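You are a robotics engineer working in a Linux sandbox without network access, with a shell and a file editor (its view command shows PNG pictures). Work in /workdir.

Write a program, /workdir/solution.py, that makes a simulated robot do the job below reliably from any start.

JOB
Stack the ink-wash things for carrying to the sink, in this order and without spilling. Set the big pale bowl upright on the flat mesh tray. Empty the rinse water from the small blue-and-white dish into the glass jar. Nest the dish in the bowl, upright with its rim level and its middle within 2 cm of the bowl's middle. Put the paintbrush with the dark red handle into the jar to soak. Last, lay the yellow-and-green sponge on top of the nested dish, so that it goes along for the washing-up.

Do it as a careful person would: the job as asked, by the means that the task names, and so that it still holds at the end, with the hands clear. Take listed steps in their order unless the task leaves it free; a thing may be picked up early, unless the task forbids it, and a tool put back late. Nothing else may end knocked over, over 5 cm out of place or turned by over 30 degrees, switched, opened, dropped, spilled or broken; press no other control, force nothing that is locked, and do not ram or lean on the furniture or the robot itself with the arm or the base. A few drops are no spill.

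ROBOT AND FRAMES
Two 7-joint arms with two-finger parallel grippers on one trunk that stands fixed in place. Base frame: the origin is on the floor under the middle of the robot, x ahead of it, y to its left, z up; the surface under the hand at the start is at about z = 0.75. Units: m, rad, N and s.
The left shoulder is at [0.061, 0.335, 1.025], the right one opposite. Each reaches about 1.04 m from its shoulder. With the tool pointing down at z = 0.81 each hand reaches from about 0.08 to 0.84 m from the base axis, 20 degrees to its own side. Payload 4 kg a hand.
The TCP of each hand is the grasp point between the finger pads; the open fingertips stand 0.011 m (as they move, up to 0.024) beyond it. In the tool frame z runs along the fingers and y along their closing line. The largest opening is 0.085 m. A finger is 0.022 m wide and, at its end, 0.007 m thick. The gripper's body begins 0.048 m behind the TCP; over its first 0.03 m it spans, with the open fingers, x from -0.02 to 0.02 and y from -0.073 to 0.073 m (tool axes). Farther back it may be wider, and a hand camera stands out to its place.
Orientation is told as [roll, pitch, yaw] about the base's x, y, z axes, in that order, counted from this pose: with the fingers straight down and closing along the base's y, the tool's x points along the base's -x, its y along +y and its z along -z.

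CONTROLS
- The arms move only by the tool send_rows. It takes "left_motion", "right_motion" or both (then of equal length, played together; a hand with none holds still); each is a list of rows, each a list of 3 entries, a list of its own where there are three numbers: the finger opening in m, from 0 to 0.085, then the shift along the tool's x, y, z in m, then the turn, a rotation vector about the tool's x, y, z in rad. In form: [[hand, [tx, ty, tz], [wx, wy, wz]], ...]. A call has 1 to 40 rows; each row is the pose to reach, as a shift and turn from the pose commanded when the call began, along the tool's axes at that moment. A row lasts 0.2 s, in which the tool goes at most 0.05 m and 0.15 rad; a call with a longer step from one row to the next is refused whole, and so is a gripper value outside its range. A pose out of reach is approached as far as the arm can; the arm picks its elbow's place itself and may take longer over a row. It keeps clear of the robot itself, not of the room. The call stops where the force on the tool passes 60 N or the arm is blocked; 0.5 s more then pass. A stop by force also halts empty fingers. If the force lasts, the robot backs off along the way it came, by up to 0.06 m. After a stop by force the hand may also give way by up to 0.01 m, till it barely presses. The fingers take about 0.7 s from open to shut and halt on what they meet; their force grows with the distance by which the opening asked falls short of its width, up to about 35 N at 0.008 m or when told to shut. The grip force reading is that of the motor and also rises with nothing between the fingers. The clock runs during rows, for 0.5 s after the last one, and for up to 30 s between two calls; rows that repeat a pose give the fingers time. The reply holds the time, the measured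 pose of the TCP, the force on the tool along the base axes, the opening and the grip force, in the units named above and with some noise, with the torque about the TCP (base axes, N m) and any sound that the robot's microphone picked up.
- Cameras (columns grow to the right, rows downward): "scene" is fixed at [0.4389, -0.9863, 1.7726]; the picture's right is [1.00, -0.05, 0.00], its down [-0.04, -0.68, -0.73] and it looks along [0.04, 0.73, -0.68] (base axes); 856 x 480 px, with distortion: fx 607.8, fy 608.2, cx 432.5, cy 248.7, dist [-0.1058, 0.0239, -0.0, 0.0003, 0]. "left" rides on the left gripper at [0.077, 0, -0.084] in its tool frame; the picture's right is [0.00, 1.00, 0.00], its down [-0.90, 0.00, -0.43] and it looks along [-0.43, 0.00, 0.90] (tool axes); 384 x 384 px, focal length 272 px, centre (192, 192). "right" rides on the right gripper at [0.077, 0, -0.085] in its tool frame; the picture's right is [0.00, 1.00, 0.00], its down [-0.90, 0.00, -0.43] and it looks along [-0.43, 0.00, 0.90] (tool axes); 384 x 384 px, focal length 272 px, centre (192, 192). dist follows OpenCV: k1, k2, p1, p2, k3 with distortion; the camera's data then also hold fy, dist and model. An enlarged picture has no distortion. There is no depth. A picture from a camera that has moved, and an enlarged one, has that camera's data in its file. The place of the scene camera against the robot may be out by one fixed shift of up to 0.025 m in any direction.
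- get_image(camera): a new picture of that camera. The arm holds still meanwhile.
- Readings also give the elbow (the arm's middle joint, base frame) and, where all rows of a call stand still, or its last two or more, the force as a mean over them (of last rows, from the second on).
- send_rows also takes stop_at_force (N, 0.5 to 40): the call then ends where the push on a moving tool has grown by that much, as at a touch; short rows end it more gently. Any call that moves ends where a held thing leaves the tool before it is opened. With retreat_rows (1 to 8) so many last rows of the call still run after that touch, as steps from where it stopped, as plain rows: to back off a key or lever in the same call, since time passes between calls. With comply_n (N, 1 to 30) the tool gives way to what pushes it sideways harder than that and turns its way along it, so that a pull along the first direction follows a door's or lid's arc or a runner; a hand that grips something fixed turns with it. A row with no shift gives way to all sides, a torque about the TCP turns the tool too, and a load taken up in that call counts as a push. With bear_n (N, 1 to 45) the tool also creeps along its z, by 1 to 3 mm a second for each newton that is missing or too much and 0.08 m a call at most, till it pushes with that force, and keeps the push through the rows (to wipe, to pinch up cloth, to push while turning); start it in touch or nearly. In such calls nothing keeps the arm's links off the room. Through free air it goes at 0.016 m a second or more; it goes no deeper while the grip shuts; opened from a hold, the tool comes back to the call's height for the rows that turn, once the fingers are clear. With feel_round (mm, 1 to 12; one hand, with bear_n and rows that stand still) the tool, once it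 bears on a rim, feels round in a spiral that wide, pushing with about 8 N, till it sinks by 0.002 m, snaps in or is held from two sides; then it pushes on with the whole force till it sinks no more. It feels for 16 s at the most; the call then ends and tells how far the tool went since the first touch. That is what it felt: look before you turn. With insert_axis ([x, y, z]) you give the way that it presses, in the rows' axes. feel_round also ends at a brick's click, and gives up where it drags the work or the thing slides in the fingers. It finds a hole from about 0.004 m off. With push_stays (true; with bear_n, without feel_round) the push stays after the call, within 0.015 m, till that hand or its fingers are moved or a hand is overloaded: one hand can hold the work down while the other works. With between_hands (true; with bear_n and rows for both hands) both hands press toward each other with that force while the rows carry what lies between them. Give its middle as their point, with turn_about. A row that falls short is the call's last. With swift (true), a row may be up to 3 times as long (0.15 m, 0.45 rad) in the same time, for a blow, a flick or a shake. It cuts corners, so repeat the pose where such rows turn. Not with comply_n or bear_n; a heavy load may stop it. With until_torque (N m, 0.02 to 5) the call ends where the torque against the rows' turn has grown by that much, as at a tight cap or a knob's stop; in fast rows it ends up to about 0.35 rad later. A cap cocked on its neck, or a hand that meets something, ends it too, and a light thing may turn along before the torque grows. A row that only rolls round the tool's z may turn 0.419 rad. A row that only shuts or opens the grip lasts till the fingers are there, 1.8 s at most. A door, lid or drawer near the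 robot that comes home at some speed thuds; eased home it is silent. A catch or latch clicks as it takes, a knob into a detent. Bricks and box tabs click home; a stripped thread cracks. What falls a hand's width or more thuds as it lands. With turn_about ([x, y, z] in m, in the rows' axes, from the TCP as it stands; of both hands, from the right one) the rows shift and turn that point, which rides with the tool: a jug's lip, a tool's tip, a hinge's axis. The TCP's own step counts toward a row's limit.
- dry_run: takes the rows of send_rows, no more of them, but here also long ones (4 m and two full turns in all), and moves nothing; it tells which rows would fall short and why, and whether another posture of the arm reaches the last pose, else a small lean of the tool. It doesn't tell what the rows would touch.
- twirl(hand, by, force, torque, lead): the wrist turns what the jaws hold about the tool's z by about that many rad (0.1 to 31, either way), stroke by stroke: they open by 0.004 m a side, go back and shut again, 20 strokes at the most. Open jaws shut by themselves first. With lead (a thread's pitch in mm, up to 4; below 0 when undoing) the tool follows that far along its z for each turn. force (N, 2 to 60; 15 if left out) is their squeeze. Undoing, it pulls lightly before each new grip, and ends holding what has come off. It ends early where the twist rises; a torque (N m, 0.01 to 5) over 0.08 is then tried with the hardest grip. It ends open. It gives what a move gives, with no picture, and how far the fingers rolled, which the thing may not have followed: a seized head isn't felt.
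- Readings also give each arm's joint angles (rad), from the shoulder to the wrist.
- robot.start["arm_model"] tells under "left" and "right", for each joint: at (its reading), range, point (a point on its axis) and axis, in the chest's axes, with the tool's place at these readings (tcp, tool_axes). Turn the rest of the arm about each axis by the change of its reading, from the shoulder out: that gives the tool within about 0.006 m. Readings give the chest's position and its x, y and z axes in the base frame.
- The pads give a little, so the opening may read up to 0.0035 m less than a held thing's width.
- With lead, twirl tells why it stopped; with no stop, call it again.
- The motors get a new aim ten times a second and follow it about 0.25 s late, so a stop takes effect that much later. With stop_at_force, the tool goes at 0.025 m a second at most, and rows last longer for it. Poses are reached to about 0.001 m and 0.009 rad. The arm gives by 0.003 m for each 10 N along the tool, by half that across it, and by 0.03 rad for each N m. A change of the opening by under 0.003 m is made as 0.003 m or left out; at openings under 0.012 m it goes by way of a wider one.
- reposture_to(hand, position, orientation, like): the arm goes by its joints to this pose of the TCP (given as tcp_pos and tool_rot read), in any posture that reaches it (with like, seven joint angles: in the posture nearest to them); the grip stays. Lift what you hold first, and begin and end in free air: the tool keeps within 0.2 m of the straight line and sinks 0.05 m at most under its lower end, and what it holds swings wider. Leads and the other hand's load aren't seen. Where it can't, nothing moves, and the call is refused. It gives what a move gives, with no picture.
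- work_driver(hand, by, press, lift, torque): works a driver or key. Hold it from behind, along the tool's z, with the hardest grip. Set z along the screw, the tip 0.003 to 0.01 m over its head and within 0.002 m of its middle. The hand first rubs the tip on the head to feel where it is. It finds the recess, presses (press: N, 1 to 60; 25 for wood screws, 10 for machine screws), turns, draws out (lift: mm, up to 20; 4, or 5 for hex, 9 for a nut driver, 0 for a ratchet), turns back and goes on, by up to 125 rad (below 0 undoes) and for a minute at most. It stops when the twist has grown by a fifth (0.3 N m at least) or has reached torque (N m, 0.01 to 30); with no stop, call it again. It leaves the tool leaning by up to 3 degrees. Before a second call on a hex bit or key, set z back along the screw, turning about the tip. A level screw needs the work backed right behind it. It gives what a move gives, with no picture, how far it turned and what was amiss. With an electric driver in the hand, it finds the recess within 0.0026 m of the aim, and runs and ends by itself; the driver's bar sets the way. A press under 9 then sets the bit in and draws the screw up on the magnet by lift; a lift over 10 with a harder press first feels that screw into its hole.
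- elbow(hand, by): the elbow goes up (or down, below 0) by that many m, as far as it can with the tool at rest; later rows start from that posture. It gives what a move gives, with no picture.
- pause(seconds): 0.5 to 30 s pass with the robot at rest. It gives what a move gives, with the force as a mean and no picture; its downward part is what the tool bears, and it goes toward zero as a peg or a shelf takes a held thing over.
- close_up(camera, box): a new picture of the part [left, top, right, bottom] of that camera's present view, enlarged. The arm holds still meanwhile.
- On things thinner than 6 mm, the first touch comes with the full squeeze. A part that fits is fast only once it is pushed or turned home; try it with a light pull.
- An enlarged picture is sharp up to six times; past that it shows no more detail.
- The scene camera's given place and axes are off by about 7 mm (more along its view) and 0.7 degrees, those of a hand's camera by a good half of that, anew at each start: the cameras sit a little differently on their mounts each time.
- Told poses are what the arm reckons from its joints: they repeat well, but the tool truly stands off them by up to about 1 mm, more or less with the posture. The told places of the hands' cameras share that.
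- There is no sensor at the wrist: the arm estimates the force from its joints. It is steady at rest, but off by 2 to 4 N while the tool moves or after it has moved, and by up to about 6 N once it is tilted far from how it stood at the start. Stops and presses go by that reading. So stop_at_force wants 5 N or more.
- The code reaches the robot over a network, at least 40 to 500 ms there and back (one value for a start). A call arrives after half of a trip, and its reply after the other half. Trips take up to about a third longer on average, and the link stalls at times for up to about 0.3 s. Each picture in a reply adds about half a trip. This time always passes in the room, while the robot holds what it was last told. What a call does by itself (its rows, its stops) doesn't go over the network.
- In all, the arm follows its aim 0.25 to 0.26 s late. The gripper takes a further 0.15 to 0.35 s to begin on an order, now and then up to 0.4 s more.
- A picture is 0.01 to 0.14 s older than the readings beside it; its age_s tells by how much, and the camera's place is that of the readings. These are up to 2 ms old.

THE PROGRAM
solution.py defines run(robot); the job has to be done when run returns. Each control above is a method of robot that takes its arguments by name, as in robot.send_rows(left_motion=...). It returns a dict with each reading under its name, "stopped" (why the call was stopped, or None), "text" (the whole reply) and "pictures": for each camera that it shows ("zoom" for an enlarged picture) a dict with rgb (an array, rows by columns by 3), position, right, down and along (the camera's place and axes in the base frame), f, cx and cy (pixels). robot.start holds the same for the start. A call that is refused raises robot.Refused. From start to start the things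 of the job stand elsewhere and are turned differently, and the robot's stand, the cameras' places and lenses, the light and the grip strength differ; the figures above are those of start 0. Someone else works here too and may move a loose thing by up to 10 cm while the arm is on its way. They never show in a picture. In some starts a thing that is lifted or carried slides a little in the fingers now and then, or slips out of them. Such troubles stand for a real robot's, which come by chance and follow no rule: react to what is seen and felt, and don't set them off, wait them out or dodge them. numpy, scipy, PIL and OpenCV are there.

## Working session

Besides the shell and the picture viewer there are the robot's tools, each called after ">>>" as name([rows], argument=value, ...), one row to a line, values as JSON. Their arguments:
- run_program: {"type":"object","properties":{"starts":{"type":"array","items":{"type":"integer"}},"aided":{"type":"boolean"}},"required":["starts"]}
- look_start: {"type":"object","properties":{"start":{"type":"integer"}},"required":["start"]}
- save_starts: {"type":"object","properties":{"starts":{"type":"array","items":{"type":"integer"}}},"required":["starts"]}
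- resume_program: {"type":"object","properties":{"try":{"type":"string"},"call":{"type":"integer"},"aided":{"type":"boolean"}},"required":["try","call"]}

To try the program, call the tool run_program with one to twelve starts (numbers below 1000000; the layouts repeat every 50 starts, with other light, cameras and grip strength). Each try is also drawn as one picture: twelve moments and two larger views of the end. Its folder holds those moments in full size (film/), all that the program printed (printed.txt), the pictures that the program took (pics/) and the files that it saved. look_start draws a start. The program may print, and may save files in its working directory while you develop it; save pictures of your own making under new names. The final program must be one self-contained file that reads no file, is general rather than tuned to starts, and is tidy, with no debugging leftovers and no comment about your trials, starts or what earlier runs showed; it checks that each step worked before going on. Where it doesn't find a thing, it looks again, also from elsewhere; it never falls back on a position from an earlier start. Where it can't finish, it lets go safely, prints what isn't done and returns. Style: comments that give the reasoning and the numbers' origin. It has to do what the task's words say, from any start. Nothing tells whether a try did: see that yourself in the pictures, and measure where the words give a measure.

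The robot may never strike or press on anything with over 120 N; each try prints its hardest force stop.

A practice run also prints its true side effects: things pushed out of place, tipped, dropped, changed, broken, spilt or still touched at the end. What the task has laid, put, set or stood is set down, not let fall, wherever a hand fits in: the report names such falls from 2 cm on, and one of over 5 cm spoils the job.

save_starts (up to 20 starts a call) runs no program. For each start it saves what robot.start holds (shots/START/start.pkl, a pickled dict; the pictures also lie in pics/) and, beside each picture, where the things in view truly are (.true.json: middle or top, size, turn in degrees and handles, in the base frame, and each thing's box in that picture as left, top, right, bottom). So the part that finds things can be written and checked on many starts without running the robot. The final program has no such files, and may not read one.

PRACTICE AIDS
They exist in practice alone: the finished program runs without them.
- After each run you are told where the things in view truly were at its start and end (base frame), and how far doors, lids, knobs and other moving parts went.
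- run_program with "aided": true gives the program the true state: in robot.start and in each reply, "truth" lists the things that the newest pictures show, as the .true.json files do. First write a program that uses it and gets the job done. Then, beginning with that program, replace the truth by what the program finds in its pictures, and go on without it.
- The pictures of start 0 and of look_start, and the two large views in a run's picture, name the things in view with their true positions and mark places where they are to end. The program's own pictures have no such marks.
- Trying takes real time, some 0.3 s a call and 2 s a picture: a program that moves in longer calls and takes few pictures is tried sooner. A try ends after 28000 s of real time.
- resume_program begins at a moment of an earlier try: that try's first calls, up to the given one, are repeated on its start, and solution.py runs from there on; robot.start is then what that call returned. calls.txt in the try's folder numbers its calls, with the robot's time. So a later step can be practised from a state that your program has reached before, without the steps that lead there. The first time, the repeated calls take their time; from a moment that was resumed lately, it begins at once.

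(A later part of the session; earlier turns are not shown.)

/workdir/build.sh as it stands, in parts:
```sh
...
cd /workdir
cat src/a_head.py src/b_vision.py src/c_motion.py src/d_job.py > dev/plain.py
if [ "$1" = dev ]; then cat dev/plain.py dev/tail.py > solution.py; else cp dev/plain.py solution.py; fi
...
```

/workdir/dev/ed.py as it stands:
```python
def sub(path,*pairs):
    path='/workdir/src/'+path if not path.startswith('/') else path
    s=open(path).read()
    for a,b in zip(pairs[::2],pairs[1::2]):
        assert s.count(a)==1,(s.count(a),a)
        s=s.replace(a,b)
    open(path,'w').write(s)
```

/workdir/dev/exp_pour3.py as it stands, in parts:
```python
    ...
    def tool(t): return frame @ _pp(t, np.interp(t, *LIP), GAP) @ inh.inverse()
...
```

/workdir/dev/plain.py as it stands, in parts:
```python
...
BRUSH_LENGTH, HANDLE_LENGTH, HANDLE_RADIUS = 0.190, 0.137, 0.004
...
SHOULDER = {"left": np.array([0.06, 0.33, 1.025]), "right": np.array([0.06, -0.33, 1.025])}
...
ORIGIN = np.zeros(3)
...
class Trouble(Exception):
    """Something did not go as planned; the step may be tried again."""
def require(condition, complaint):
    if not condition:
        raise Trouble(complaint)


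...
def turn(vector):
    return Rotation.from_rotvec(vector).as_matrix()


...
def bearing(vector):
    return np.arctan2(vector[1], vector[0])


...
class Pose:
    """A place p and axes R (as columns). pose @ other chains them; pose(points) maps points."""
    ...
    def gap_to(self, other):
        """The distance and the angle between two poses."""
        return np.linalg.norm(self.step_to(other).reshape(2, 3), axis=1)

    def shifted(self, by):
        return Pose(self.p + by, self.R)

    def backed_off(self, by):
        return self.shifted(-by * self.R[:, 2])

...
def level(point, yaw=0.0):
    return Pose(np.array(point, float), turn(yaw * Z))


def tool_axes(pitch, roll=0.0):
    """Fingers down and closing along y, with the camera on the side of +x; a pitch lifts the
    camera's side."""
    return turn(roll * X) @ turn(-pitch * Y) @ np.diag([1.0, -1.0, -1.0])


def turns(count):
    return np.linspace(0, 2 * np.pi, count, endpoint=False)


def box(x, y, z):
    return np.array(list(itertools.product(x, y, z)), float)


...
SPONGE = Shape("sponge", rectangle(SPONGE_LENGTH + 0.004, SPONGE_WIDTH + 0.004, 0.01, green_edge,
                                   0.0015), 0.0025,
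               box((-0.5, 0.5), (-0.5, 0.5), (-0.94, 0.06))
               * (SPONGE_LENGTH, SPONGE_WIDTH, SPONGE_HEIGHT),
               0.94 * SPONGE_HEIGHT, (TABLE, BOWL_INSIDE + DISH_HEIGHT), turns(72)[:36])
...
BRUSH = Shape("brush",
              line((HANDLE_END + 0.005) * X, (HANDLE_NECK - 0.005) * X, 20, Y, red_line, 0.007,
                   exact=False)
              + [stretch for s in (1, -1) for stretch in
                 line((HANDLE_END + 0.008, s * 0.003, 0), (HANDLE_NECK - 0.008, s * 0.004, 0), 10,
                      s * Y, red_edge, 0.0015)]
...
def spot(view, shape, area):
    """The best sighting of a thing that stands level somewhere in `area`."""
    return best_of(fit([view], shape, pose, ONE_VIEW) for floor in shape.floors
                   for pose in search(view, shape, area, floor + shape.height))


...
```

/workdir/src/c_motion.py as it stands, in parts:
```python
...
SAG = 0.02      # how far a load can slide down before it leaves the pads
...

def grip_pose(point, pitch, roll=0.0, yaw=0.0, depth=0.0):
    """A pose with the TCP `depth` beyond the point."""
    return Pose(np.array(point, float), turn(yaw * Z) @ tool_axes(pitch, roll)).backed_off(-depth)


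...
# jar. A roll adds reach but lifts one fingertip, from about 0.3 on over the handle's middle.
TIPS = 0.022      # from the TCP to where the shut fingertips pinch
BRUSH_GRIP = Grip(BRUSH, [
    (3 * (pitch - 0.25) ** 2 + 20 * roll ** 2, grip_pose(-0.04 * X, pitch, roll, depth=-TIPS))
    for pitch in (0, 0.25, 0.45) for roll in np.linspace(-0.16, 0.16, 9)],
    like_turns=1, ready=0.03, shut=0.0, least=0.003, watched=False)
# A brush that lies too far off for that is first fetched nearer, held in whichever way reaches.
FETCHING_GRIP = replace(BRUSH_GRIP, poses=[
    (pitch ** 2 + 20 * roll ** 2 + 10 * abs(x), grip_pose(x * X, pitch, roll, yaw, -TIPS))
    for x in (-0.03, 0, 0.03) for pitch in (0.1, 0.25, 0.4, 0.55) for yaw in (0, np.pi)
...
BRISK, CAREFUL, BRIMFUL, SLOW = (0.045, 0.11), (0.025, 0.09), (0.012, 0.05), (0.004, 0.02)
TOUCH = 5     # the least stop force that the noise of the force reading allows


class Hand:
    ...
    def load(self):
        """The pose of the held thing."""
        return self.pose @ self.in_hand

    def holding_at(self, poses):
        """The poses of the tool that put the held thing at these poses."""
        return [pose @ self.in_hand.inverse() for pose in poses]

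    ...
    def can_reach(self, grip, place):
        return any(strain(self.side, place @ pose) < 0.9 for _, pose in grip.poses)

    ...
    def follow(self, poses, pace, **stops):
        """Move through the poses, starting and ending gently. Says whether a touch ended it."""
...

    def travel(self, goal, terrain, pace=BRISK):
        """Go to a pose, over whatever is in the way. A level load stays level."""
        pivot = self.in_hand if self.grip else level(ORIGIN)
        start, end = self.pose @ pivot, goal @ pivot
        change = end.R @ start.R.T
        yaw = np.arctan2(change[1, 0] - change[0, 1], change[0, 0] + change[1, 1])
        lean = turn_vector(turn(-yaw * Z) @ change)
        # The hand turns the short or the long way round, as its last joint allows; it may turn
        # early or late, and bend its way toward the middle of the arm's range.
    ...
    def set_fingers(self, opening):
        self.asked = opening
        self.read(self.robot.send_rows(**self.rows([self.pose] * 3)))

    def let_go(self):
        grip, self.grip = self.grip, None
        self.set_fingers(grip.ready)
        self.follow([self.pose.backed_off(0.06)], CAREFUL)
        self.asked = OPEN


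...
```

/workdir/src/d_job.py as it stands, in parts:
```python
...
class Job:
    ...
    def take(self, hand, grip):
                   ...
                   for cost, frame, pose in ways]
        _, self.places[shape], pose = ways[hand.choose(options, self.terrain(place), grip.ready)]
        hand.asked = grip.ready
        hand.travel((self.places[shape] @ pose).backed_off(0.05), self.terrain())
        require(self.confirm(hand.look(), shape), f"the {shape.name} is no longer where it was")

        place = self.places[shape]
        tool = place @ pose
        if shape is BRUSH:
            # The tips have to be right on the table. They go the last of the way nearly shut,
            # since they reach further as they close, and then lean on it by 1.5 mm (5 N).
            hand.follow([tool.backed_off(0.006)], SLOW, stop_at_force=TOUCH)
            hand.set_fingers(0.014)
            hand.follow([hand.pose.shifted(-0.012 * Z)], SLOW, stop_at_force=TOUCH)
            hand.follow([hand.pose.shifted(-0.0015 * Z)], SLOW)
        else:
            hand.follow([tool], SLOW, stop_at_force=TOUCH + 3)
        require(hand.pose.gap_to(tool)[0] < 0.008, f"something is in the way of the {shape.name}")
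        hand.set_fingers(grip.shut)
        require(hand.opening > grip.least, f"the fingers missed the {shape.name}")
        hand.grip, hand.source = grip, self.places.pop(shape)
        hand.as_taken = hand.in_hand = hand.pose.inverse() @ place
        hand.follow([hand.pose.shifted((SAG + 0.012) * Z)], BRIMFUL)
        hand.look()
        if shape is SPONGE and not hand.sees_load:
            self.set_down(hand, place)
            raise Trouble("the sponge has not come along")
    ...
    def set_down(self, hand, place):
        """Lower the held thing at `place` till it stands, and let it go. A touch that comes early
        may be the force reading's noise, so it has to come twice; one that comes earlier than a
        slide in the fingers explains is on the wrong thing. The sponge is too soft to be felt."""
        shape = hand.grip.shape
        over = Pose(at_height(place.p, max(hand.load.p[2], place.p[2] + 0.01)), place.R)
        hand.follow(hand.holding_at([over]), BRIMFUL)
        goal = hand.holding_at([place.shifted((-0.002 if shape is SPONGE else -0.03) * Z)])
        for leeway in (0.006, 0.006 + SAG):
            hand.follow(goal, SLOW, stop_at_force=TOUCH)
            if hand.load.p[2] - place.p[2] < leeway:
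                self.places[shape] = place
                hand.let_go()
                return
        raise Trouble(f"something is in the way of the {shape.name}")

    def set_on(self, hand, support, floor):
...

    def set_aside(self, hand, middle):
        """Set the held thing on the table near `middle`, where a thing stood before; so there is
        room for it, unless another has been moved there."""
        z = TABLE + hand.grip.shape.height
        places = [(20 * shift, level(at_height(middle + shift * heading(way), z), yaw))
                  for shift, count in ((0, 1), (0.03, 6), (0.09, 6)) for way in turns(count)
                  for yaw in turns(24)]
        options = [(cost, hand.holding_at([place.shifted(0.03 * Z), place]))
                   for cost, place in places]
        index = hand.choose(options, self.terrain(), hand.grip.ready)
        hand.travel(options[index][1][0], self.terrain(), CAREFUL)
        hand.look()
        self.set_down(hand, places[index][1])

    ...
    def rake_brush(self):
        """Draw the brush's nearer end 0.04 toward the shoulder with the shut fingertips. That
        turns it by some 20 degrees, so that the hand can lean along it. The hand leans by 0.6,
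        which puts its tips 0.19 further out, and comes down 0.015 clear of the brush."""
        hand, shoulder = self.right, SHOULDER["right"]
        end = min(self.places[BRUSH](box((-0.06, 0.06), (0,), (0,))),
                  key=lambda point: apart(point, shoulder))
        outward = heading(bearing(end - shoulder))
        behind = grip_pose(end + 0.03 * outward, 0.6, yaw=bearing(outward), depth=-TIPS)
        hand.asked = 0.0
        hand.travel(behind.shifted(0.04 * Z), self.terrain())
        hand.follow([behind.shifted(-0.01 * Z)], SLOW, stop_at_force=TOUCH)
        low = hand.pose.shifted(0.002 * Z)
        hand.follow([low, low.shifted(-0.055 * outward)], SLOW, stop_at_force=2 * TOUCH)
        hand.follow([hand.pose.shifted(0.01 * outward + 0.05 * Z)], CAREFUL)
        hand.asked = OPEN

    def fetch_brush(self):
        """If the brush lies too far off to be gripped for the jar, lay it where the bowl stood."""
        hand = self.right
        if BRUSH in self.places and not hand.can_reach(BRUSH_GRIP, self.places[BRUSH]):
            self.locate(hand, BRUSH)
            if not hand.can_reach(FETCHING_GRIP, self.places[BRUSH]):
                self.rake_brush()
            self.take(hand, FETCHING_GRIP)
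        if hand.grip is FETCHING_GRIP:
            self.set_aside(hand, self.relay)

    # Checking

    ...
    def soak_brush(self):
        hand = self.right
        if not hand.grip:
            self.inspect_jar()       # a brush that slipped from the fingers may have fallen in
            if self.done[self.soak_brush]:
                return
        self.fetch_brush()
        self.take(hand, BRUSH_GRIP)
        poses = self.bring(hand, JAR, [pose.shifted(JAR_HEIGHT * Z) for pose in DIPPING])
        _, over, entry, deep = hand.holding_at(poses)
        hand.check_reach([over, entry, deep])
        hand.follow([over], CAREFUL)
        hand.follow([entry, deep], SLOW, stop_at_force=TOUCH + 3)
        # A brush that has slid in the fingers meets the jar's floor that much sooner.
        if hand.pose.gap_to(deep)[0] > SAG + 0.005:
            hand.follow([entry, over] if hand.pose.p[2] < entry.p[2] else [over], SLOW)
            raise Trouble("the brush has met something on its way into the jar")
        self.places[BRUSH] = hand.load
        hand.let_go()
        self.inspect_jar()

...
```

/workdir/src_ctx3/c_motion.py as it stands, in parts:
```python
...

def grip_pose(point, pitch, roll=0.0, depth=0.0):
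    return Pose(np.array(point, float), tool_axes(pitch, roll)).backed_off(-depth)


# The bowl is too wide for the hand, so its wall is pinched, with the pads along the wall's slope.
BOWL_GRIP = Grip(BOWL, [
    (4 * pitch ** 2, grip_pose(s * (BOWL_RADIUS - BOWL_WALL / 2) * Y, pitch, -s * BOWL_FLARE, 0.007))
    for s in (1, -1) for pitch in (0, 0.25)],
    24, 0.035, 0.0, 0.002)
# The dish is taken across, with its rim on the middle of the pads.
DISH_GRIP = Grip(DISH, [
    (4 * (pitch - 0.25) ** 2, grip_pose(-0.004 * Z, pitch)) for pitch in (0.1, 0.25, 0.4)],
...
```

View /workdir/dev/m1.png

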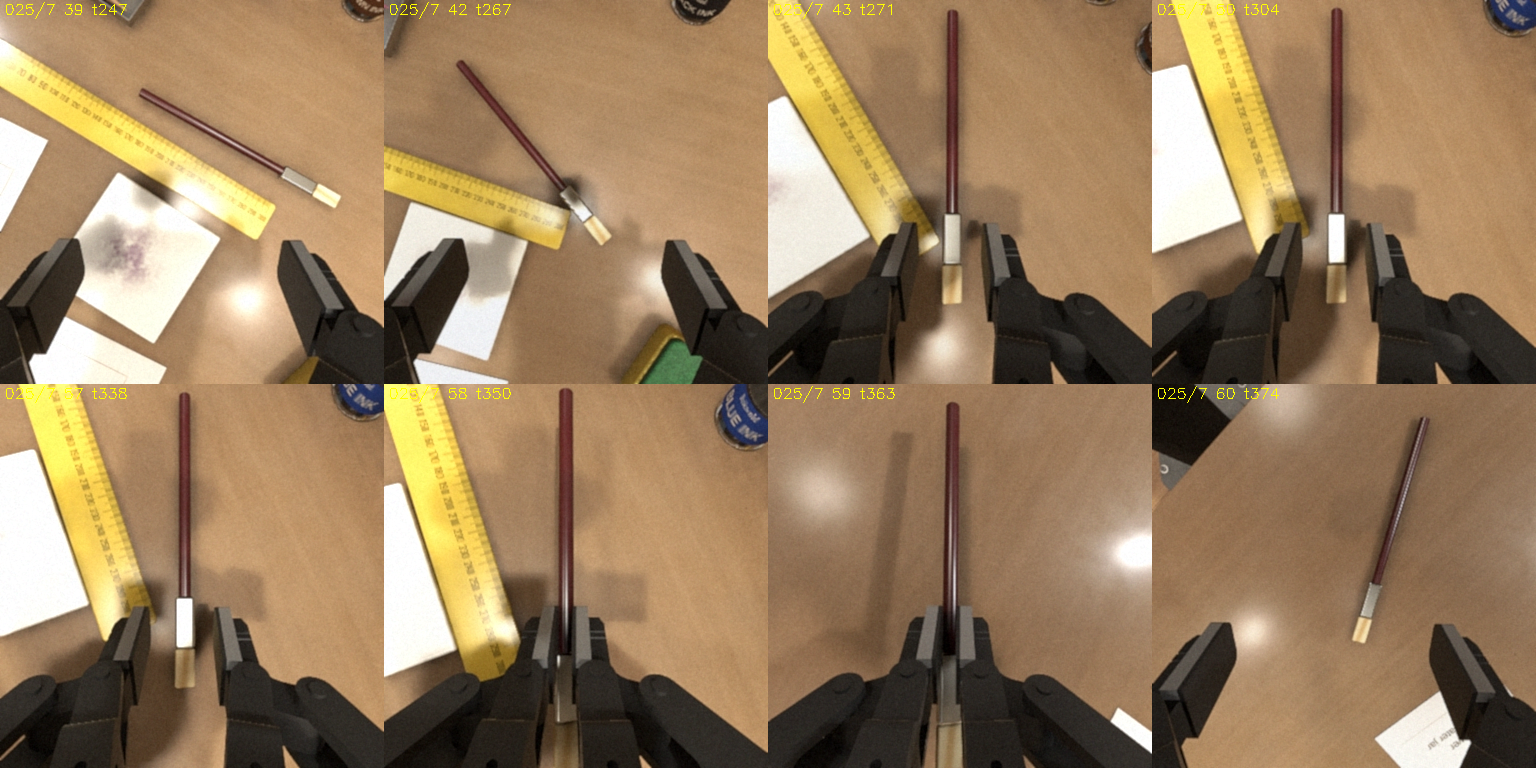

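```bash
cd /workdir; for d in runs/010_start* runs/025_start*; do echo -n "$d: "; grep -E "send_rows right 3 .*op 0.00[5-9]" $d/dev.txt | awk '{print}' | sed -E 's/.*right 3 \[ *([^]]*)\].*F (.*)/\1 F\2/' | tr '\n' '|'; echo; done; grep -h "stopped in row" runs/025_start*/dev.txt | sed -E 's/.*stopped in row [0-9]+ //' | cut -c1-200 | sed -E 's/[0-9.-]+/N/g' | sort | uniq -c
```

```text
runs/010_start10: 0.735 -0.305  0.776 F[-1.4, 1.3, 4.3]|
runs/010_start11: 0.573 -0.286  0.776 F[-2.9, 0.4, 4.6]|
runs/010_start12: 0.679 -0.176  0.773 F[-0.4, -0.4, 4.2]|0.333 -0.171  1.005 F[0.0, 1.2, -1.9]|
runs/010_start13: 0.529 -0.299  0.777 F[1.0, 0.3, 3.0]|
runs/010_start14: 0.635 -0.306  0.774 F[-1.5, 0.0, 4.4]|
runs/010_start15: 0.495 -0.267  0.776 F[-1.4, -2.3, 5.0]|
runs/010_start2: 0.7   -0.373  0.775 F[-1.3, -2.5, 4.2]|
runs/010_start3: 0.531 -0.09   0.775 F[-1.4, -0.5, 5.7]|
runs/010_start5: 0.445 -0.153  0.777 F[1.8, -1.2, 6.9]|
runs/010_start7: 
runs/010_start8: 0.585 -0.005  0.776 F[-1.8, 0.2, 3.8]|
runs/010_start9: 0.652 -0.347  0.775 F[0.2, 1.6, 2.6]|
runs/025_start0: 0.553 -0.121  0.777 F[1.6, 0.7, 5.5]|0.472 -0.208  1.014 F[2.1, -2.8, -1.3]|0.443 -0.213  1.013 F[1.2, -1.0, -1.5]|0.444 -0.213  1.014 F[0.8, -3.7, -2.6]|
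runs/025_start1: 0.661 -0.169  0.776 F[-0.1, -1.4, 3.8]|
runs/025_start16: 0.721 -0.253  0.775 F[0.8, 0.6, 1.0]|0.376 0.066 0.803 F[1.9, -2.3, -1.5]|0.379 0.11  0.774 F[1.1, -3.1, 3.6]|0.399 0.027 0.774 F[1.5, -3.8, 2.9]|
runs/025_start17: 0.598 -0.171  0.776 F[-0.4, -1.5, 3.0]|
runs/025_start18: 0.543 -0.19   0.775 F[1.0, -2.4, 4.6]|
runs/025_start19: 0.45  -0.266  0.777 F[0.9, -1.4, 2.0]|
runs/025_start4: 0.491 -0.239  0.776 F[-1.7, 0.1, 2.3]|
runs/025_start6: 0.661 -0.317  0.776 F[0.5, -0.9, 3.1]|
runs/025_start7: 0.873 -0.186  0.779 F[-1.1, 1.0, 3.4]|0.491 0.08  0.808 F[0.4, -4.1, 1.4]|0.451 0.157 0.777 F[-0.4, -0.5, 4.6]|
     19 (left hand): the force on the tool changed by as much as was asked; the commanded pose now lies on the row's line, as far along as the tool got
     37 (right hand): the force on the tool changed by as much as was asked; the commanded pose now lies on the row's line, as far along as the tool got
      1 (right hand): the held thing left the tool; the commanded pose is now the measured one
```

```bash
cd /workdir; cat > dev/p5b.py <<'EOF'
from ed import sub
sub('c_motion.py',
'''def grip_pose(point, pitch, roll=0.0, yaw=0.0, depth=0.0):
    """A pose with the TCP `depth` beyond the point."""
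    return Pose(np.array(point, float), turn(yaw * Z) @ tool_axes(pitch, roll)).backed_off(-depth)
''',
'''def grip_pose(point, pitch, roll=0.0, depth=0.0):
    """A pose with the TCP `depth` beyond the point."""
    return Pose(np.array(point, float), tool_axes(pitch, roll)).backed_off(-depth)


def pinch_pose(x, pitch, roll=0.0, yaw=0.0):
    """A pose in the brush's frame in which the nearly shut fingertips just touch the table."""
    pose = level(x * X, yaw) @ grip_pose(ORIGIN, pitch, roll, depth=-0.022)
    tips = pose(box((-0.011, 0.011), (-0.014, 0.014), (0.024,)))
    return pose.shifted((-HANDLE_RADIUS - tips[:, 2].min()) * Z)
''',
'''TIPS = 0.022      # from the TCP to where the shut fingertips pinch
''', '',
'grip_pose(-0.04 * X, pitch, roll, depth=-TIPS))', 'pinch_pose(-0.04, pitch, roll))',
'grip_pose(x * X, pitch, roll, yaw, -TIPS))', 'pinch_pose(x, pitch, roll, yaw))',
'''# A brush that lies too far off for that is first fetched nearer, held in whichever way reaches.
''','''# A brush that lies too far off for that, or points at the robot, is first laid elsewhere. For
# that any pinch will do.
''',
'''TOUCH = 5     # the least stop force that the noise of the force reading allows
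''', '''TOUCH = 6     # a stop force just above the noise of the force reading
''',
'place @ pose) < 0.9 for', 'place @ pose) < 0.6 for',
'''    def travel(self, goal''',
'''    def feel(self, goal, leeway=0.002):
        """Go slowly toward a pose till something stops the hand; gives the distance left. The
        force reading jumps where a joint turns back, so a touch further than `leeway` from the
        goal only counts when it comes again on the spot."""
        left = np.inf
        for _ in range(6):
            touched = self.follow([goal], SLOW, stop_at_force=TOUCH)
            before, left = left, self.pose.gap_to(goal)[0]
            if not touched or left < leeway or before - left < 0.002:
                break
        return left

    def travel(self, goal''')
sub('d_job.py',
'''        if shape is BRUSH:
            # The tips have to be right on the table. They go the last of the way nearly shut,
            # since they reach further as they close, and then lean on it by 1.5 mm (5 N).
            hand.follow([tool.backed_off(0.006)], SLOW, stop_at_force=TOUCH)
            hand.set_fingers(0.014)
            hand.follow([hand.pose.shifted(-0.012 * Z)], SLOW, stop_at_force=TOUCH)
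            hand.follow([hand.pose.shifted(-0.0015 * Z)], SLOW)
        else:
            hand.follow([tool], SLOW, stop_at_force=TOUCH + 3)
        require(hand.pose.gap_to(tool)[0] < 0.008, f"something is in the way of the {shape.name}")
''',
'''        short = hand.feel(tool.shifted(0.006 * Z) if shape is BRUSH else tool)
        require(short < 0.006, f"something is in the way of the {shape.name}")
        if shape is BRUSH:
            # The tips have to be right on the table. They go the last of the way nearly shut,
            # since they reach further as they close, and then lean on it by 3 mm (10 N).
            hand.set_fingers(0.014)
            hand.follow([tool.shifted(-0.003 * Z)], SLOW, stop_at_force=3 * TOUCH)
''',
'''        """Lower the held thing at `place` till it stands, and let it go. A touch that comes early
        may be the force reading's noise, so it has to come twice; one that comes earlier than a
        slide in the fingers explains is on the wrong thing. The sponge is too soft to be felt."""
''',
'''        """Lower the held thing at `place` till it stands, and let it go. A touch that comes
        earlier than a slide in the fingers explains is on the wrong thing. The sponge is too soft
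        to be felt, so it is only pressed down a little."""
''',
'''        goal = hand.holding_at([place.shifted((-0.002 if shape is SPONGE else -0.03) * Z)])
        for leeway in (0.006, 0.006 + SAG):
            hand.follow(goal, SLOW, stop_at_force=TOUCH)
            if hand.load.p[2] - place.p[2] < leeway:
                self.places[shape] = place
                hand.let_go()
                return
        raise Trouble(f"something is in the way of the {shape.name}")
''',
'''        beyond = 0.002 if shape is SPONGE else 0.03
        left = hand.feel(*hand.holding_at([place.shifted(-beyond * Z)]), leeway=beyond + 0.004)
        require(left < beyond + SAG + 0.006, f"something is in the way of the {shape.name}")
        self.places[shape] = place
        hand.let_go()
''',
'''    def set_aside(self, hand, middle):
''', '''    def set_aside(self, hand, middle, yaws=turns(24)):
''',
'''                  for yaw in turns(24)]
        options = [(cost, hand.holding_at([place.shifted(0.03''', '''                  for yaw in yaws]
        options = [(cost, hand.holding_at([place.shifted(0.03''',
'''        behind = grip_pose(end + 0.03 * outward, 0.6, yaw=bearing(outward), depth=-TIPS)
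''', '''        behind = level(end, bearing(outward)) @ pinch_pose(0.03, 0.6).shifted(0.002 * Z)
''',
'''        hand.follow([behind.shifted(-0.01 * Z)], SLOW, stop_at_force=TOUCH)
        low = hand.pose.shifted(0.002 * Z)
        hand.follow([low, low.shifted(-0.055 * outward)], SLOW, stop_at_force=2 * TOUCH)
''', '''        hand.feel(behind)
        hand.feel(hand.pose.shifted(-0.055 * outward))
''',
'''        """If the brush lies too far off to be gripped for the jar, lay it where the bowl stood."""
''', '''        """If the brush cannot be gripped for the jar as it lies, lay it where the bowl stood, with
        its bristles not toward the robot."""
''',
'''            self.set_aside(hand, self.relay)

    # Checking''', '''            outward = bearing(self.relay - SHOULDER["right"])
            self.set_aside(hand, self.relay, outward + np.linspace(-1.8, 1.8, 13))

    # Checking''',
'''        hand.follow([entry, deep], SLOW, stop_at_force=TOUCH + 3)
        # A brush that has slid in the fingers meets the jar's floor that much sooner.
        if hand.pose.gap_to(deep)[0] > SAG + 0.005:
''', '''        # A brush that has slid in the fingers meets the jar's floor that much sooner.
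        if hand.feel(entry) > 0.005 or hand.feel(deep) > SAG + 0.005:
''')
EOF
cd dev && python p5b.py && cd .. && ./build.sh dev
```

```text
1473 solution.py
```

>>> run_program(starts=[57,50,54,66,52,53,55,58,59,60,62,64], aided=true)

```text
start 57: the program ran to its end; ended at 447 s after 195 calls; force stops 0; side effects: none; picture: runs/026_start57/film.png
truly, at the start (base frame, m): water bowl middle [0.472, 0.124, 0.775], turned -80.0 degrees; mesh tray middle [0.505, 0.441, 0.758], turned -175.0 degrees; ink dish middle [0.464, -0.177, 0.763], turned 150.0 degrees; water jar middle [0.54, -0.335, 0.797], turned 63.0 degrees; water bowl top [0.472, 0.124, 0.754], turned -80.0 degrees; wash brush middle [0.899, -0.145, 0.754], turned -89.0 degrees; sponge middle [0.746, -0.323, 0.766]
truly, at the end (base frame, m): water bowl middle [0.509, 0.437, 0.792], turned -20.0 degrees; mesh tray middle [0.505, 0.441, 0.758], turned -175.0 degrees; ink dish middle [0.508, 0.437, 0.784], turned -119.0 degrees; water jar middle [0.54, -0.335, 0.797], turned 63.0 degrees; water bowl top [0.509, 0.437, 0.771], turned -20.0 degrees; wash brush middle [0.533, -0.354, 0.836], turned 74.0 degrees; sponge middle [0.51, 0.436, 0.813]; flower page middle [0.732, 0.323, 0.764], turned to -0.0 degrees (shut 0.0, open 184.0); sketchbook middle [0.725, 0.322, 0.761], turned -124.0 degrees; sketchbook cover middle [0.73, 0.319, 0.751], turned to -0.0 degrees (shut 0.0, open 90.0); eraser middle [0.67, 0.715, 0.756], turned -18.0 degrees; case of medium leads middle [0.762, 0.621, 0.753], turned -54.0 degrees
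truly, parts that move: flower page turns from 0 (shut) to 184 (open) degrees: -0 at the start, -0 to -0 on the way, -0 at the end; sketchbook cover turns from 0 (shut) to 90 (open) degrees: -0 at the start, -0 to -0 on the way, -0 at the end; highlighter button slides from 0 (shut) to 12 (open) mm: -0 at the start, -0 to -0 on the way, -0 at the end
447s All done.

start 50: the program ran to its end; ended at 416 s after 171 calls; force stops 0; side effects: none; picture: runs/026_start50/film.png
truly, at the start (base frame, m): water bowl middle [0.405, 0.157, 0.775], turned -136.0 degrees; mesh tray middle [0.432, 0.429, 0.758], turned -35.0 degrees; ink dish middle [0.424, -0.107, 0.763], turned 48.0 degrees; water jar middle [0.462, -0.244, 0.797], turned 64.0 degrees; water bowl top [0.405, 0.157, 0.754], turned -136.0 degrees; wash brush middle [0.558, -0.168, 0.754], turned -83.0 degrees; sponge middle [0.75, -0.266, 0.766]; list card middle [0.655, 0.035, 0.751], turned -95.0 degrees
truly, at the end (base frame, m): water bowl middle [0.432, 0.428, 0.792], turned -75.0 degrees; mesh tray middle [0.432, 0.429, 0.758], turned -35.0 degrees; ink dish middle [0.432, 0.429, 0.784], turned 109.0 degrees; water jar middle [0.462, -0.244, 0.797], turned 64.0 degrees; wash brush middle [0.466, -0.224, 0.836], turned -103.0 degrees; sponge middle [0.432, 0.429, 0.813]; rubber stamp middle [0.79, -0.56, 0.839], turned -84.0 degrees; flower page middle [0.732, 0.323, 0.764], turned to -0.0 degrees (shut 0.0, open 184.0); sketchbook middle [0.726, 0.322, 0.761], turned -124.0 degrees
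truly, parts that move: flower page turns from 0 (shut) to 184 (open) degrees: -0 at the start, -0 to -0 on the way, -0 at the end; sketchbook cover turns from 0 (shut) to 90 (open) degrees: -0 at the start, -0 to -0 on the way, -0 at the end; highlighter button slides from 0 (shut) to 12 (open) mm: -0 at the start, -0 to -0 on the way, -0 at the end
416s All done.

start 54: the program ran to its end; ended at 465 s after 208 calls; force stops 0; side effects: none; picture: runs/026_start54/film.png
truly, at the start (base frame, m): water bowl middle [0.355, 0.032, 0.775], turned 101.0 degrees; mesh tray middle [0.299, 0.281, 0.758], turned 31.0 degrees; ink dish middle [0.298, -0.348, 0.763], turned -14.0 degrees; water jar middle [0.575, -0.252, 0.797], turned -53.0 degrees; water bowl top [0.355, 0.032, 0.754], turned 101.0 degrees; wash brush middle [0.484, -0.279, 0.754], turned -102.0 degrees; sponge middle [0.813, -0.263, 0.766]; list card middle [0.555, 0.035, 0.751], turned -95.0 degrees
truly, at the end (base frame, m): water bowl middle [0.301, 0.283, 0.792], turned 99.0 degrees; mesh tray middle [0.299, 0.281, 0.758], turned 31.0 degrees; ink dish middle [0.299, 0.279, 0.784], turned -13.0 degrees; water jar middle [0.578, -0.253, 0.797], turned -54.0 degrees; wash brush middle [0.583, -0.233, 0.836], turned -104.0 degrees; sponge middle [0.297, 0.286, 0.813]; rubber stamp middle [0.69, -0.56, 0.839], turned -84.0 degrees; flower page middle [0.632, 0.323, 0.764], turned to -0.0 degrees (shut 0.0, open 184.0); sketchbook middle [0.626, 0.322, 0.761], turned -124.0 degrees; ink pad middle [0.714, -0.7, 0.807], turned -90.0 degrees; ink pad lid middle [0.786, -0.7, 0.831], turned to 150.0 degrees (shut 0.0, open 150.0)
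truly, parts that move: flower page turns from 0 (shut) to 184 (open) degrees: -0 at the start, -0 to -0 on the way, -0 at the end; sketchbook cover turns from 0 (shut) to 90 (open) degrees: -0 at the start, -0 to -0 on the way, -0 at the end; fern page turns from 0 (shut) to 184 (open) degrees: -0 at the start, -0 to -0 on the way, -0 at the end; ink pad lid turns from 0 (shut) to 150 (open) degrees: 150 at the start, 150 to 150 on the way, 150 at the end
272s Trouble: something is in the way of the brush
293s Trouble: something is in the way of the brush
465s All done.

start 66: the program ran to its end; ended at 468 s after 196 calls; force stops 0; side effects: none; picture: runs/026_start66/film.png
truly, at the start (base frame, m): water bowl middle [0.376, 0.068, 0.775], turned 145.0 degrees; mesh tray middle [0.321, 0.521, 0.758], turned 5.0 degrees; ink dish middle [0.473, -0.135, 0.763], turned 99.0 degrees; water jar middle [0.437, -0.317, 0.797], turned 123.0 degrees; water bowl top [0.376, 0.068, 0.754], turned 145.0 degrees; wash brush middle [0.722, -0.251, 0.754], turned -156.0 degrees; sponge middle [0.561, -0.286, 0.766]; list card middle [0.555, 0.035, 0.751], turned -95.0 degrees; swatch card middle [0.675, 0.055, 0.751], turned -86.0 degrees; wash card middle [0.565, -0.12, 0.751], turned -88.0 degrees; flower page middle [0.632, 0.323, 0.764], turned to -0.0 degrees (shut 0.0, open 184.0); sketchbook middle [0.626, 0.322, 0.761], turned -124.0 degrees; sketchbook cover middle [0.63, 0.319, 0.751], turned to -0.0 degrees (shut 0.0, open 90.0)
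truly, at the end (base frame, m): water bowl middle [0.32, 0.521, 0.792], turned -109.0 degrees; mesh tray middle [0.321, 0.521, 0.758], turned 5.0 degrees; ink dish middle [0.32, 0.522, 0.784], turned 157.0 degrees; water jar middle [0.437, -0.317, 0.797], turned 123.0 degrees; wash brush middle [0.449, -0.301, 0.836], turned -121.0 degrees; sponge middle [0.32, 0.522, 0.813]; rubber stamp middle [0.69, -0.56, 0.839], turned -84.0 degrees; flower page middle [0.632, 0.323, 0.764], turned to -0.0 degrees (shut 0.0, open 184.0); sketchbook middle [0.626, 0.322, 0.761], turned -124.0 degrees; sketchbook cover middle [0.63, 0.319, 0.751], turned to -0.0 degrees (shut 0.0, open 90.0); case of medium leads middle [0.662, 0.621, 0.753], turned -54.0 degrees; eraser middle [0.57, 0.715, 0.756], turned -18.0 degrees; pink ink brush pen middle [0.704, 0.303, 0.769], turned 24.0 degrees; mechanical pencil middle [0.737, 0.591, 0.754], turned -97.0 degrees; highlighter middle [0.763, 0.549, 0.756], turned -107.0 degrees; pen cap middle [0.765, 0.376, 0.755], turned -171.0 degrees
truly, parts that move: flower page turns from 0 (shut) to 184 (open) degrees: -0 at the start, -0 to -0 on the way, -0 at the end; sketchbook cover turns from 0 (shut) to 90 (open) degrees: -0 at the start, -0 to -0 on the way, -0 at the end; fern page turns from 0 (shut) to 184 (open) degrees: -0 at the start, -0 to -0 on the way, -0 at the end
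467s All done.

start 52: the program ran to its end; ended at 448 s after 184 calls; force stops 0; side effects: none; picture: runs/026_start52/film.png
truly, at the start (base frame, m): water bowl middle [0.302, 0.047, 0.775], turned 25.0 degrees; mesh tray middle [0.281, 0.392, 0.758], turned -62.0 degrees; ink dish middle [0.28, -0.145, 0.763], turned 57.0 degrees; water jar middle [0.338, -0.383, 0.797], turned -102.0 degrees; water bowl top [0.302, 0.047, 0.754], turned 25.0 degrees; wash brush middle [0.773, -0.355, 0.754], turned 119.0 degrees; sponge middle [0.459, -0.335, 0.766]; list card middle [0.555, -0.015, 0.751], turned -95.0 degrees
truly, at the end (base frame, m): water bowl middle [0.28, 0.393, 0.792], turned 115.0 degrees; mesh tray middle [0.281, 0.392, 0.758], turned -62.0 degrees; ink dish middle [0.281, 0.393, 0.784], turned 48.0 degrees; water jar middle [0.338, -0.383, 0.797], turned -102.0 degrees; water bowl top [0.28, 0.393, 0.771], turned 115.0 degrees; wash brush middle [0.773, -0.355, 0.754], turned 119.0 degrees; sponge middle [0.459, -0.335, 0.766]; rubber stamp middle [0.69, -0.61, 0.839], turned -84.0 degrees; eraser middle [0.57, 0.665, 0.756], turned -18.0 degrees; pencil button middle [0.666, 0.552, 0.754], slid to -0.0 (shut 0.0, open 0.002); case of medium leads middle [0.662, 0.571, 0.753], turned -54.0 degrees; highlighter button middle [0.698, 0.523, 0.757], slid to -0.0 (shut 0.0, open 0.012); flower page middle [0.632, 0.273, 0.764], turned to -0.0 degrees (shut 0.0, open 184.0); sketchbook middle [0.626, 0.272, 0.761], turned -124.0 degrees; lead case cap middle [0.689, 0.591, 0.753], turned -54.0 degrees; sketchbook cover middle [0.63, 0.269, 0.751], turned to -0.0 degrees (shut 0.0, open 90.0)
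truly, parts that move: pencil button slides from 0 (shut) to 2 (open) mm: -0 at the start, -0 to -0 on the way, -0 at the end; highlighter button slides from 0 (shut) to 12 (open) mm: -0 at the start, -0 to -0 on the way, -0 at the end; flower page turns from 0 (shut) to 184 (open) degrees: -0 at the start, -0 to -0 on the way, -0 at the end; sketchbook cover turns from 0 (shut) to 90 (open) degrees: -0 at the start, -0 to -0 on the way, -0 at the end
293s Trouble: the right arm fell short
296s Trouble: the right arm fell short
298s Trouble: the right arm fell short
326s Trouble: the right arm fell short
329s Trouble: the right arm fell short
332s Trouble: the right arm fell short
361s Trouble: the right arm fell short
364s Trouble: the right arm fell short
367s Trouble: the right arm fell short
399s Trouble: the right arm fell short
402s Trouble: the right arm fell short
405s Trouble: the right arm fell short
433s Trouble: the right arm fell short
437s Trouble: the right arm fell short
439s Trouble: the right arm fell short
448s Not done: put the brush into the jar; lay the sponge on the dish

start 53: the program ran to its end; ended at 461 s after 186 calls; force stops 0; side effects: none; picture: runs/026_start53/film.png
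truly, at the start (base frame, m): water bowl middle [0.402, 0.02, 0.775], turned 92.0 degrees; mesh tray middle [0.447, 0.432, 0.758], turned -113.0 degrees; ink dish middle [0.361, -0.143, 0.763], turned -96.0 degrees; water jar middle [0.462, -0.311, 0.797], turned 26.0 degrees; water bowl top [0.402, 0.02, 0.754], turned 92.0 degrees; wash brush middle [0.524, -0.132, 0.754], turned -99.0 degrees; sponge middle [0.822, -0.323, 0.766]
truly, at the end (base frame, m): water bowl middle [0.447, 0.43, 0.792], turned -102.0 degrees; mesh tray middle [0.447, 0.432, 0.758], turned -113.0 degrees; ink dish middle [0.447, 0.43, 0.784], turned -19.0 degrees; water jar middle [0.462, -0.311, 0.797], turned 26.0 degrees; wash brush middle [0.472, -0.293, 0.836], turned -120.0 degrees; sponge middle [0.446, 0.428, 0.813]; rubber stamp middle [0.79, -0.56, 0.839], turned -84.0 degrees; flower page middle [0.732, 0.323, 0.764], turned to -0.0 degrees (shut 0.0, open 184.0); sketchbook middle [0.725, 0.322, 0.761], turned -124.0 degrees; sketchbook cover middle [0.73, 0.319, 0.751], turned to -0.0 degrees (shut 0.0, open 90.0); eraser middle [0.67, 0.715, 0.756], turned -18.0 degrees; case of medium leads middle [0.762, 0.621, 0.753], turned -54.0 degrees; highlighter button middle [0.798, 0.573, 0.757], slid to -0.0 (shut 0.0, open 0.012)
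truly, parts that move: flower page turns from 0 (shut) to 184 (open) degrees: -0 at the start, -0 to -0 on the way, -0 at the end; sketchbook cover turns from 0 (shut) to 90 (open) degrees: -0 at the start, -0 to -0 on the way, -0 at the end; highlighter button slides from 0 (shut) to 12 (open) mm: -0 at the start, -0 to -0 on the way, -0 at the end; ink pad lid turns from 0 (shut) to 150 (open) degrees: 150 at the start, 150 to 150 on the way, 150 at the end
219s Trouble: the dish is no longer where it was
461s All done.

start 55: the program ran to its end; ended at 410 s after 185 calls; force stops 0; side effects: none; picture: runs/026_start55/film.png
truly, at the start (base frame, m): water bowl middle [0.386, 0.042, 0.775], turned -119.0 degrees; mesh tray middle [0.314, 0.412, 0.758], turned -151.0 degrees; ink dish middle [0.316, -0.122, 0.763], turned -1.0 degrees; water jar middle [0.356, -0.239, 0.797], turned -55.0 degrees; water bowl top [0.386, 0.042, 0.754], turned -119.0 degrees; wash brush middle [0.458, -0.203, 0.754], turned -73.0 degrees; sponge middle [0.653, -0.257, 0.766]
truly, at the end (base frame, m): water bowl middle [0.309, 0.412, 0.792], turned 12.0 degrees; mesh tray middle [0.314, 0.412, 0.758], turned -151.0 degrees; ink dish middle [0.309, 0.412, 0.784], turned 59.0 degrees; water jar middle [0.356, -0.239, 0.797], turned -55.0 degrees; wash brush middle [0.353, -0.219, 0.836], turned -80.0 degrees; sponge middle [0.308, 0.409, 0.813]; rubber stamp middle [0.69, -0.56, 0.839], turned -84.0 degrees; flower page middle [0.632, 0.323, 0.764], turned to -0.0 degrees (shut 0.0, open 184.0); sketchbook middle [0.626, 0.322, 0.761], turned -124.0 degrees; ink pad middle [0.714, -0.7, 0.807], turned -90.0 degrees; ink pad lid middle [0.786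, -0.7, 0.831], turned to 150.0 degrees (shut 0.0, open 150.0)
truly, parts that move: flower page turns from 0 (shut) to 184 (open) degrees: -0 at the start, -0 to -0 on the way, -0 at the end; sketchbook cover turns from 0 (shut) to 90 (open) degrees: -0 at the start, -0 to -0 on the way, -0 at the end; ink pad lid turns from 0 (shut) to 150 (open) degrees: 150 at the start, 150 to 150 on the way, 150 at the end; fern page turns from 0 (shut) to 184 (open) degrees: -0 at the start, -0 to -0 on the way, -0 at the end
201s Trouble: the dish is no longer where it was
410s All done.

start 58: the program ran to its end; ended at 452 s after 192 calls; force stops 0; side effects: none; picture: runs/026_start58/film.png
truly, at the start (base frame, m): water bowl middle [0.422, 0.046, 0.775], turned -97.0 degrees; mesh tray middle [0.396, 0.456, 0.758], turned -83.0 degrees; ink dish middle [0.45, -0.134, 0.763], turned 82.0 degrees; water jar middle [0.432, -0.371, 0.797], turned -38.0 degrees; water bowl top [0.422, 0.046, 0.754], turned -97.0 degrees; wash brush middle [0.587, -0.053, 0.754], turned -87.0 degrees; sponge middle [0.578, -0.352, 0.766]; list card middle [0.655, -0.015, 0.751], turned -95.0 degrees
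truly, at the end (base frame, m): water bowl middle [0.395, 0.458, 0.792], turned -68.0 degrees; mesh tray middle [0.396, 0.456, 0.758], turned -83.0 degrees; ink dish middle [0.396, 0.459, 0.784], turned 152.0 degrees; water jar middle [0.432, -0.371, 0.797], turned -38.0 degrees; wash brush middle [0.448, -0.358, 0.836], turned -136.0 degrees; sponge middle [0.397, 0.457, 0.813]; eraser middle [0.67, 0.665, 0.756], turned -18.0 degrees; case of medium leads middle [0.762, 0.571, 0.753], turned -54.0 degrees; flower page middle [0.732, 0.273, 0.764], turned to -0.0 degrees (shut 0.0, open 184.0); sketchbook middle [0.725, 0.272, 0.761], turned -124.0 degrees; sketchbook cover middle [0.73, 0.269, 0.751], turned to -0.0 degrees (shut 0.0, open 90.0); highlighter button middle [0.798, 0.523, 0.757], slid to -0.0 (shut 0.0, open 0.012); soft drawing pencil middle [0.695, 0.724, 0.753], turned -95.0 degrees; lead case cap middle [0.789, 0.591, 0.753], turned -54.0 degrees
truly, parts that move: flower page turns from 0 (shut) to 184 (open) degrees: -0 at the start, -0 to -0 on the way, -0 at the end; sketchbook cover turns from 0 (shut) to 90 (open) degrees: -0 at the start, -0 to -0 on the way, -0 at the end; highlighter button slides from 0 (shut) to 12 (open) mm: -0 at the start, -0 to -0 on the way, -0 at the end; fern page turns from 0 (shut) to 184 (open) degrees: -0 at the start, -0 to -0 on the way, -0 at the end
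280s Trouble: the fingers missed the brush
452s All done.

start 59: the program ran to its end; ended at 484 s after 197 calls; force stops 0; side effects: none; picture: runs/026_start59/film.png
truly, at the start (base frame, m): water bowl middle [0.306, 0.039, 0.775], turned -93.0 degrees; mesh tray middle [0.362, 0.21, 0.758], turned -157.0 degrees; ink dish middle [0.424, -0.163, 0.763], turned 131.0 degrees; water jar middle [0.339, -0.331, 0.797], turned -117.0 degrees; water bowl top [0.306, 0.039, 0.754], turned -93.0 degrees; wash brush middle [0.611, -0.341, 0.754], turned 168.0 degrees; sponge middle [0.817, -0.361, 0.766]; list card middle [0.555, -0.015, 0.751], turned -95.0 degrees
truly, at the end (base frame, m): water bowl middle [0.368, 0.208, 0.792], turned 47.0 degrees; mesh tray middle [0.362, 0.21, 0.758], turned -157.0 degrees; ink dish middle [0.366, 0.208, 0.784], turned 176.0 degrees; water jar middle [0.339, -0.331, 0.797], turned -117.0 degrees; wash brush middle [0.335, -0.351, 0.836], turned 76.0 degrees; sponge middle [0.366, 0.211, 0.813]; rubber stamp middle [0.69, -0.61, 0.839], turned -84.0 degrees; eraser middle [0.57, 0.665, 0.756], turned -18.0 degrees; case of medium leads middle [0.662, 0.571, 0.753], turned -54.0 degrees; flower page middle [0.632, 0.273, 0.764], turned to -0.0 degrees (shut 0.0, open 184.0); sketchbook middle [0.626, 0.272, 0.761], turned -124.0 degrees; sketchbook cover middle [0.63, 0.269, 0.751], turned to -0.0 degrees (shut 0.0, open 90.0); mechanical pencil middle [0.737, 0.541, 0.754], turned -97.0 degrees; soft drawing pencil middle [0.595, 0.724, 0.753], turned -95.0 degrees; highlighter middle [0.763, 0.499, 0.756], turned -107.0 degrees; medium drawing pencil middle [0.596, 0.757, 0.753], turned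 -92.0 degrees
truly, parts that move: flower page turns from 0 (shut) to 184 (open) degrees: -0 at the start, -0 to -0 on the way, -0 at the end; sketchbook cover turns from 0 (shut) to 90 (open) degrees: -0 at the start, -0 to -0 on the way, -0 at the end; fern page turns from 0 (shut) to 184 (open) degrees: -0 at the start, -0 to -0 on the way, -0 at the end
19s Trouble: the left camera does not see its fingers clearly
484s All done.

start 60: the program ran to its end; ended at 405 s after 174 calls; force stops 0; side effects: none; picture: runs/026_start60/film.png
truly, at the start (base frame, m): water bowl middle [0.308, 0.111, 0.775], turned -58.0 degrees; mesh tray middle [0.366, 0.43, 0.758], turned 97.0 degrees; ink dish middle [0.373, -0.089, 0.763], turned 168.0 degrees; water jar middle [0.313, -0.197, 0.797], turned 169.0 degrees; water bowl top [0.308, 0.111, 0.754], turned -58.0 degrees; wash brush middle [0.73, -0.256, 0.754], turned 95.0 degrees; sponge middle [0.506, -0.216, 0.766]; list card middle [0.555, 0.085, 0.751], turned -95.0 degrees; wash card middle [0.565, -0.07, 0.751], turned -88.0 degrees; swatch card middle [0.675, 0.105, 0.751], turned -86.0 degrees; mixing tile middle [0.678, -0.065, 0.753], turned -93.0 degrees
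truly, at the end (base frame, m): water bowl middle [0.367, 0.436, 0.792], turned -3.0 degrees; mesh tray middle [0.366, 0.43, 0.758], turned 97.0 degrees; ink dish middle [0.367, 0.436, 0.784], turned -76.0 degrees; water jar middle [0.313, -0.197, 0.797], turned 169.0 degrees; wash brush middle [0.323, -0.215, 0.836], turned 119.0 degrees; sponge middle [0.367, 0.433, 0.813]; rubber stamp middle [0.69, -0.51, 0.839], turned -84.0 degrees; flower page middle [0.632, 0.373, 0.764], turned to -0.0 degrees (shut 0.0, open 184.0); sketchbook middle [0.625, 0.372, 0.761], turned -124.0 degrees; sketchbook cover middle [0.63, 0.369, 0.751], turned to -0.0 degrees (shut 0.0, open 90.0); pink ink brush pen middle [0.704, 0.353, 0.769], turned 24.0 degrees; ink pad middle [0.714, -0.65, 0.807], turned -90.0 degrees; pencil button middle [0.666, 0.652, 0.754], slid to -0.0 (shut 0.0, open 0.002); highlighter button middle [0.698, 0.623, 0.757], slid to -0.0 (shut 0.0, open 0.012); case of medium leads middle [0.662, 0.671, 0.753], turned -54.0 degrees; pen cap middle [0.765, 0.427, 0.755], turned -171.0 degrees
truly, parts that move: flower page turns from 0 (shut) to 184 (open) degrees: -0 at the start, -0 to -0 on the way, -0 at the end; sketchbook cover turns from 0 (shut) to 90 (open) degrees: -0 at the start, -0 to -0 on the way, -0 at the end; pencil button slides from 0 (shut) to 2 (open) mm: -0 at the start, -0 to -0 on the way, -0 at the end; highlighter button slides from 0 (shut) to 12 (open) mm: -0 at the start, -0 to -0 on the way, -0 at the end; ink pad lid turns from 0 (shut) to 150 (open) degrees: 150 at the start, 150 to 150 on the way, 150 at the end; fern page turns from 0 (shut) to 184 (open) degrees: -0 at the start, -0 to -0 on the way, -0 at the end
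405s All done.

start 62: the program ran to its end; ended at 407 s after 186 calls; force stops 0; side effects: none; picture: runs/026_start62/film.png
truly, at the start (base frame, m): water bowl middle [0.333, 0.077, 0.775], turned -175.0 degrees; mesh tray middle [0.384, 0.368, 0.758], turned 140.0 degrees; ink dish middle [0.494, -0.207, 0.763], turned -86.0 degrees; water jar middle [0.361, -0.198, 0.797], turned 24.0 degrees; water bowl top [0.333, 0.077, 0.754], turned -175.0 degrees; wash brush middle [0.72, -0.171, 0.754], turned 6.0 degrees; sponge middle [0.66, -0.277, 0.766]; list card middle [0.605, 0.085, 0.751], turned -95.0 degrees; wash card middle [0.615, -0.07, 0.751], turned -88.0 degrees
truly, at the end (base frame, m): water bowl middle [0.383, 0.37, 0.792], turned -101.0 degrees; mesh tray middle [0.384, 0.368, 0.758], turned 140.0 degrees; ink dish middle [0.382, 0.371, 0.784], turned -11.0 degrees; water jar middle [0.361, -0.198, 0.797], turned 24.0 degrees; wash brush middle [0.358, -0.218, 0.836], turned 88.0 degrees; sponge middle [0.379, 0.371, 0.813]; rubber stamp middle [0.74, -0.51, 0.839], turned -84.0 degrees; flower page middle [0.682, 0.373, 0.764], turned to -0.0 degrees (shut 0.0, open 184.0); sketchbook middle [0.676, 0.372, 0.761], turned -124.0 degrees; ink pad middle [0.764, -0.65, 0.807], turned -90.0 degrees
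truly, parts that move: flower page turns from 0 (shut) to 184 (open) degrees: -0 at the start, -0 to -0 on the way, -0 at the end; sketchbook cover turns from 0 (shut) to 90 (open) degrees: -0 at the start, -0 to -0 on the way, -0 at the end; fern page turns from 0 (shut) to 184 (open) degrees: -0 at the start, -0 to -0 on the way, -0 at the end; ink pad lid turns from 0 (shut) to 150 (open) degrees: 150 at the start, 150 to 150 on the way, 150 at the end
184s Trouble: the dish is no longer where it was
407s All done.

start 64: the program ran to its end; ended at 439 s after 182 calls; force stops 0; side effects: none; picture: runs/026_start64/film.png
truly, at the start (base frame, m): water bowl middle [0.342, -0.018, 0.775], turned 172.0 degrees; mesh tray middle [0.305, 0.351, 0.758], turned -87.0 degrees; ink dish middle [0.317, -0.189, 0.763], turned 129.0 degrees; water jar middle [0.47, -0.192, 0.797], turned 164.0 degrees; water bowl top [0.342, -0.018, 0.754], turned 172.0 degrees; wash brush middle [0.595, -0.313, 0.754], turned -166.0 degrees; sponge middle [0.835, -0.361, 0.766]; list card middle [0.605, -0.015, 0.751], turned -95.0 degrees
truly, at the end (base frame, m): water bowl middle [0.305, 0.352, 0.792], turned 142.0 degrees; mesh tray middle [0.305, 0.351, 0.758], turned -87.0 degrees; ink dish middle [0.303, 0.348, 0.784], turned -171.0 degrees; water jar middle [0.47, -0.192, 0.797], turned 164.0 degrees; wash brush middle [0.479, -0.174, 0.836], turned -108.0 degrees; sponge middle [0.3, 0.347, 0.813]; rubber stamp middle [0.74, -0.61, 0.839], turned -84.0 degrees; flower page middle [0.682, 0.273, 0.764], turned to -0.0 degrees (shut 0.0, open 184.0); sketchbook middle [0.676, 0.272, 0.761], turned -124.0 degrees; wash card middle [0.615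, -0.17, 0.751], turned -88.0 degrees
truly, parts that move: flower page turns from 0 (shut) to 184 (open) degrees: -0 at the start, -0 to -0 on the way, -0 at the end; sketchbook cover turns from 0 (shut) to 90 (open) degrees: -0 at the start, -0 to -0 on the way, -0 at the end; ink pad lid turns from 0 (shut) to 150 (open) degrees: 150 at the start, 150 to 150 on the way, 150 at the end
439s All done.
```

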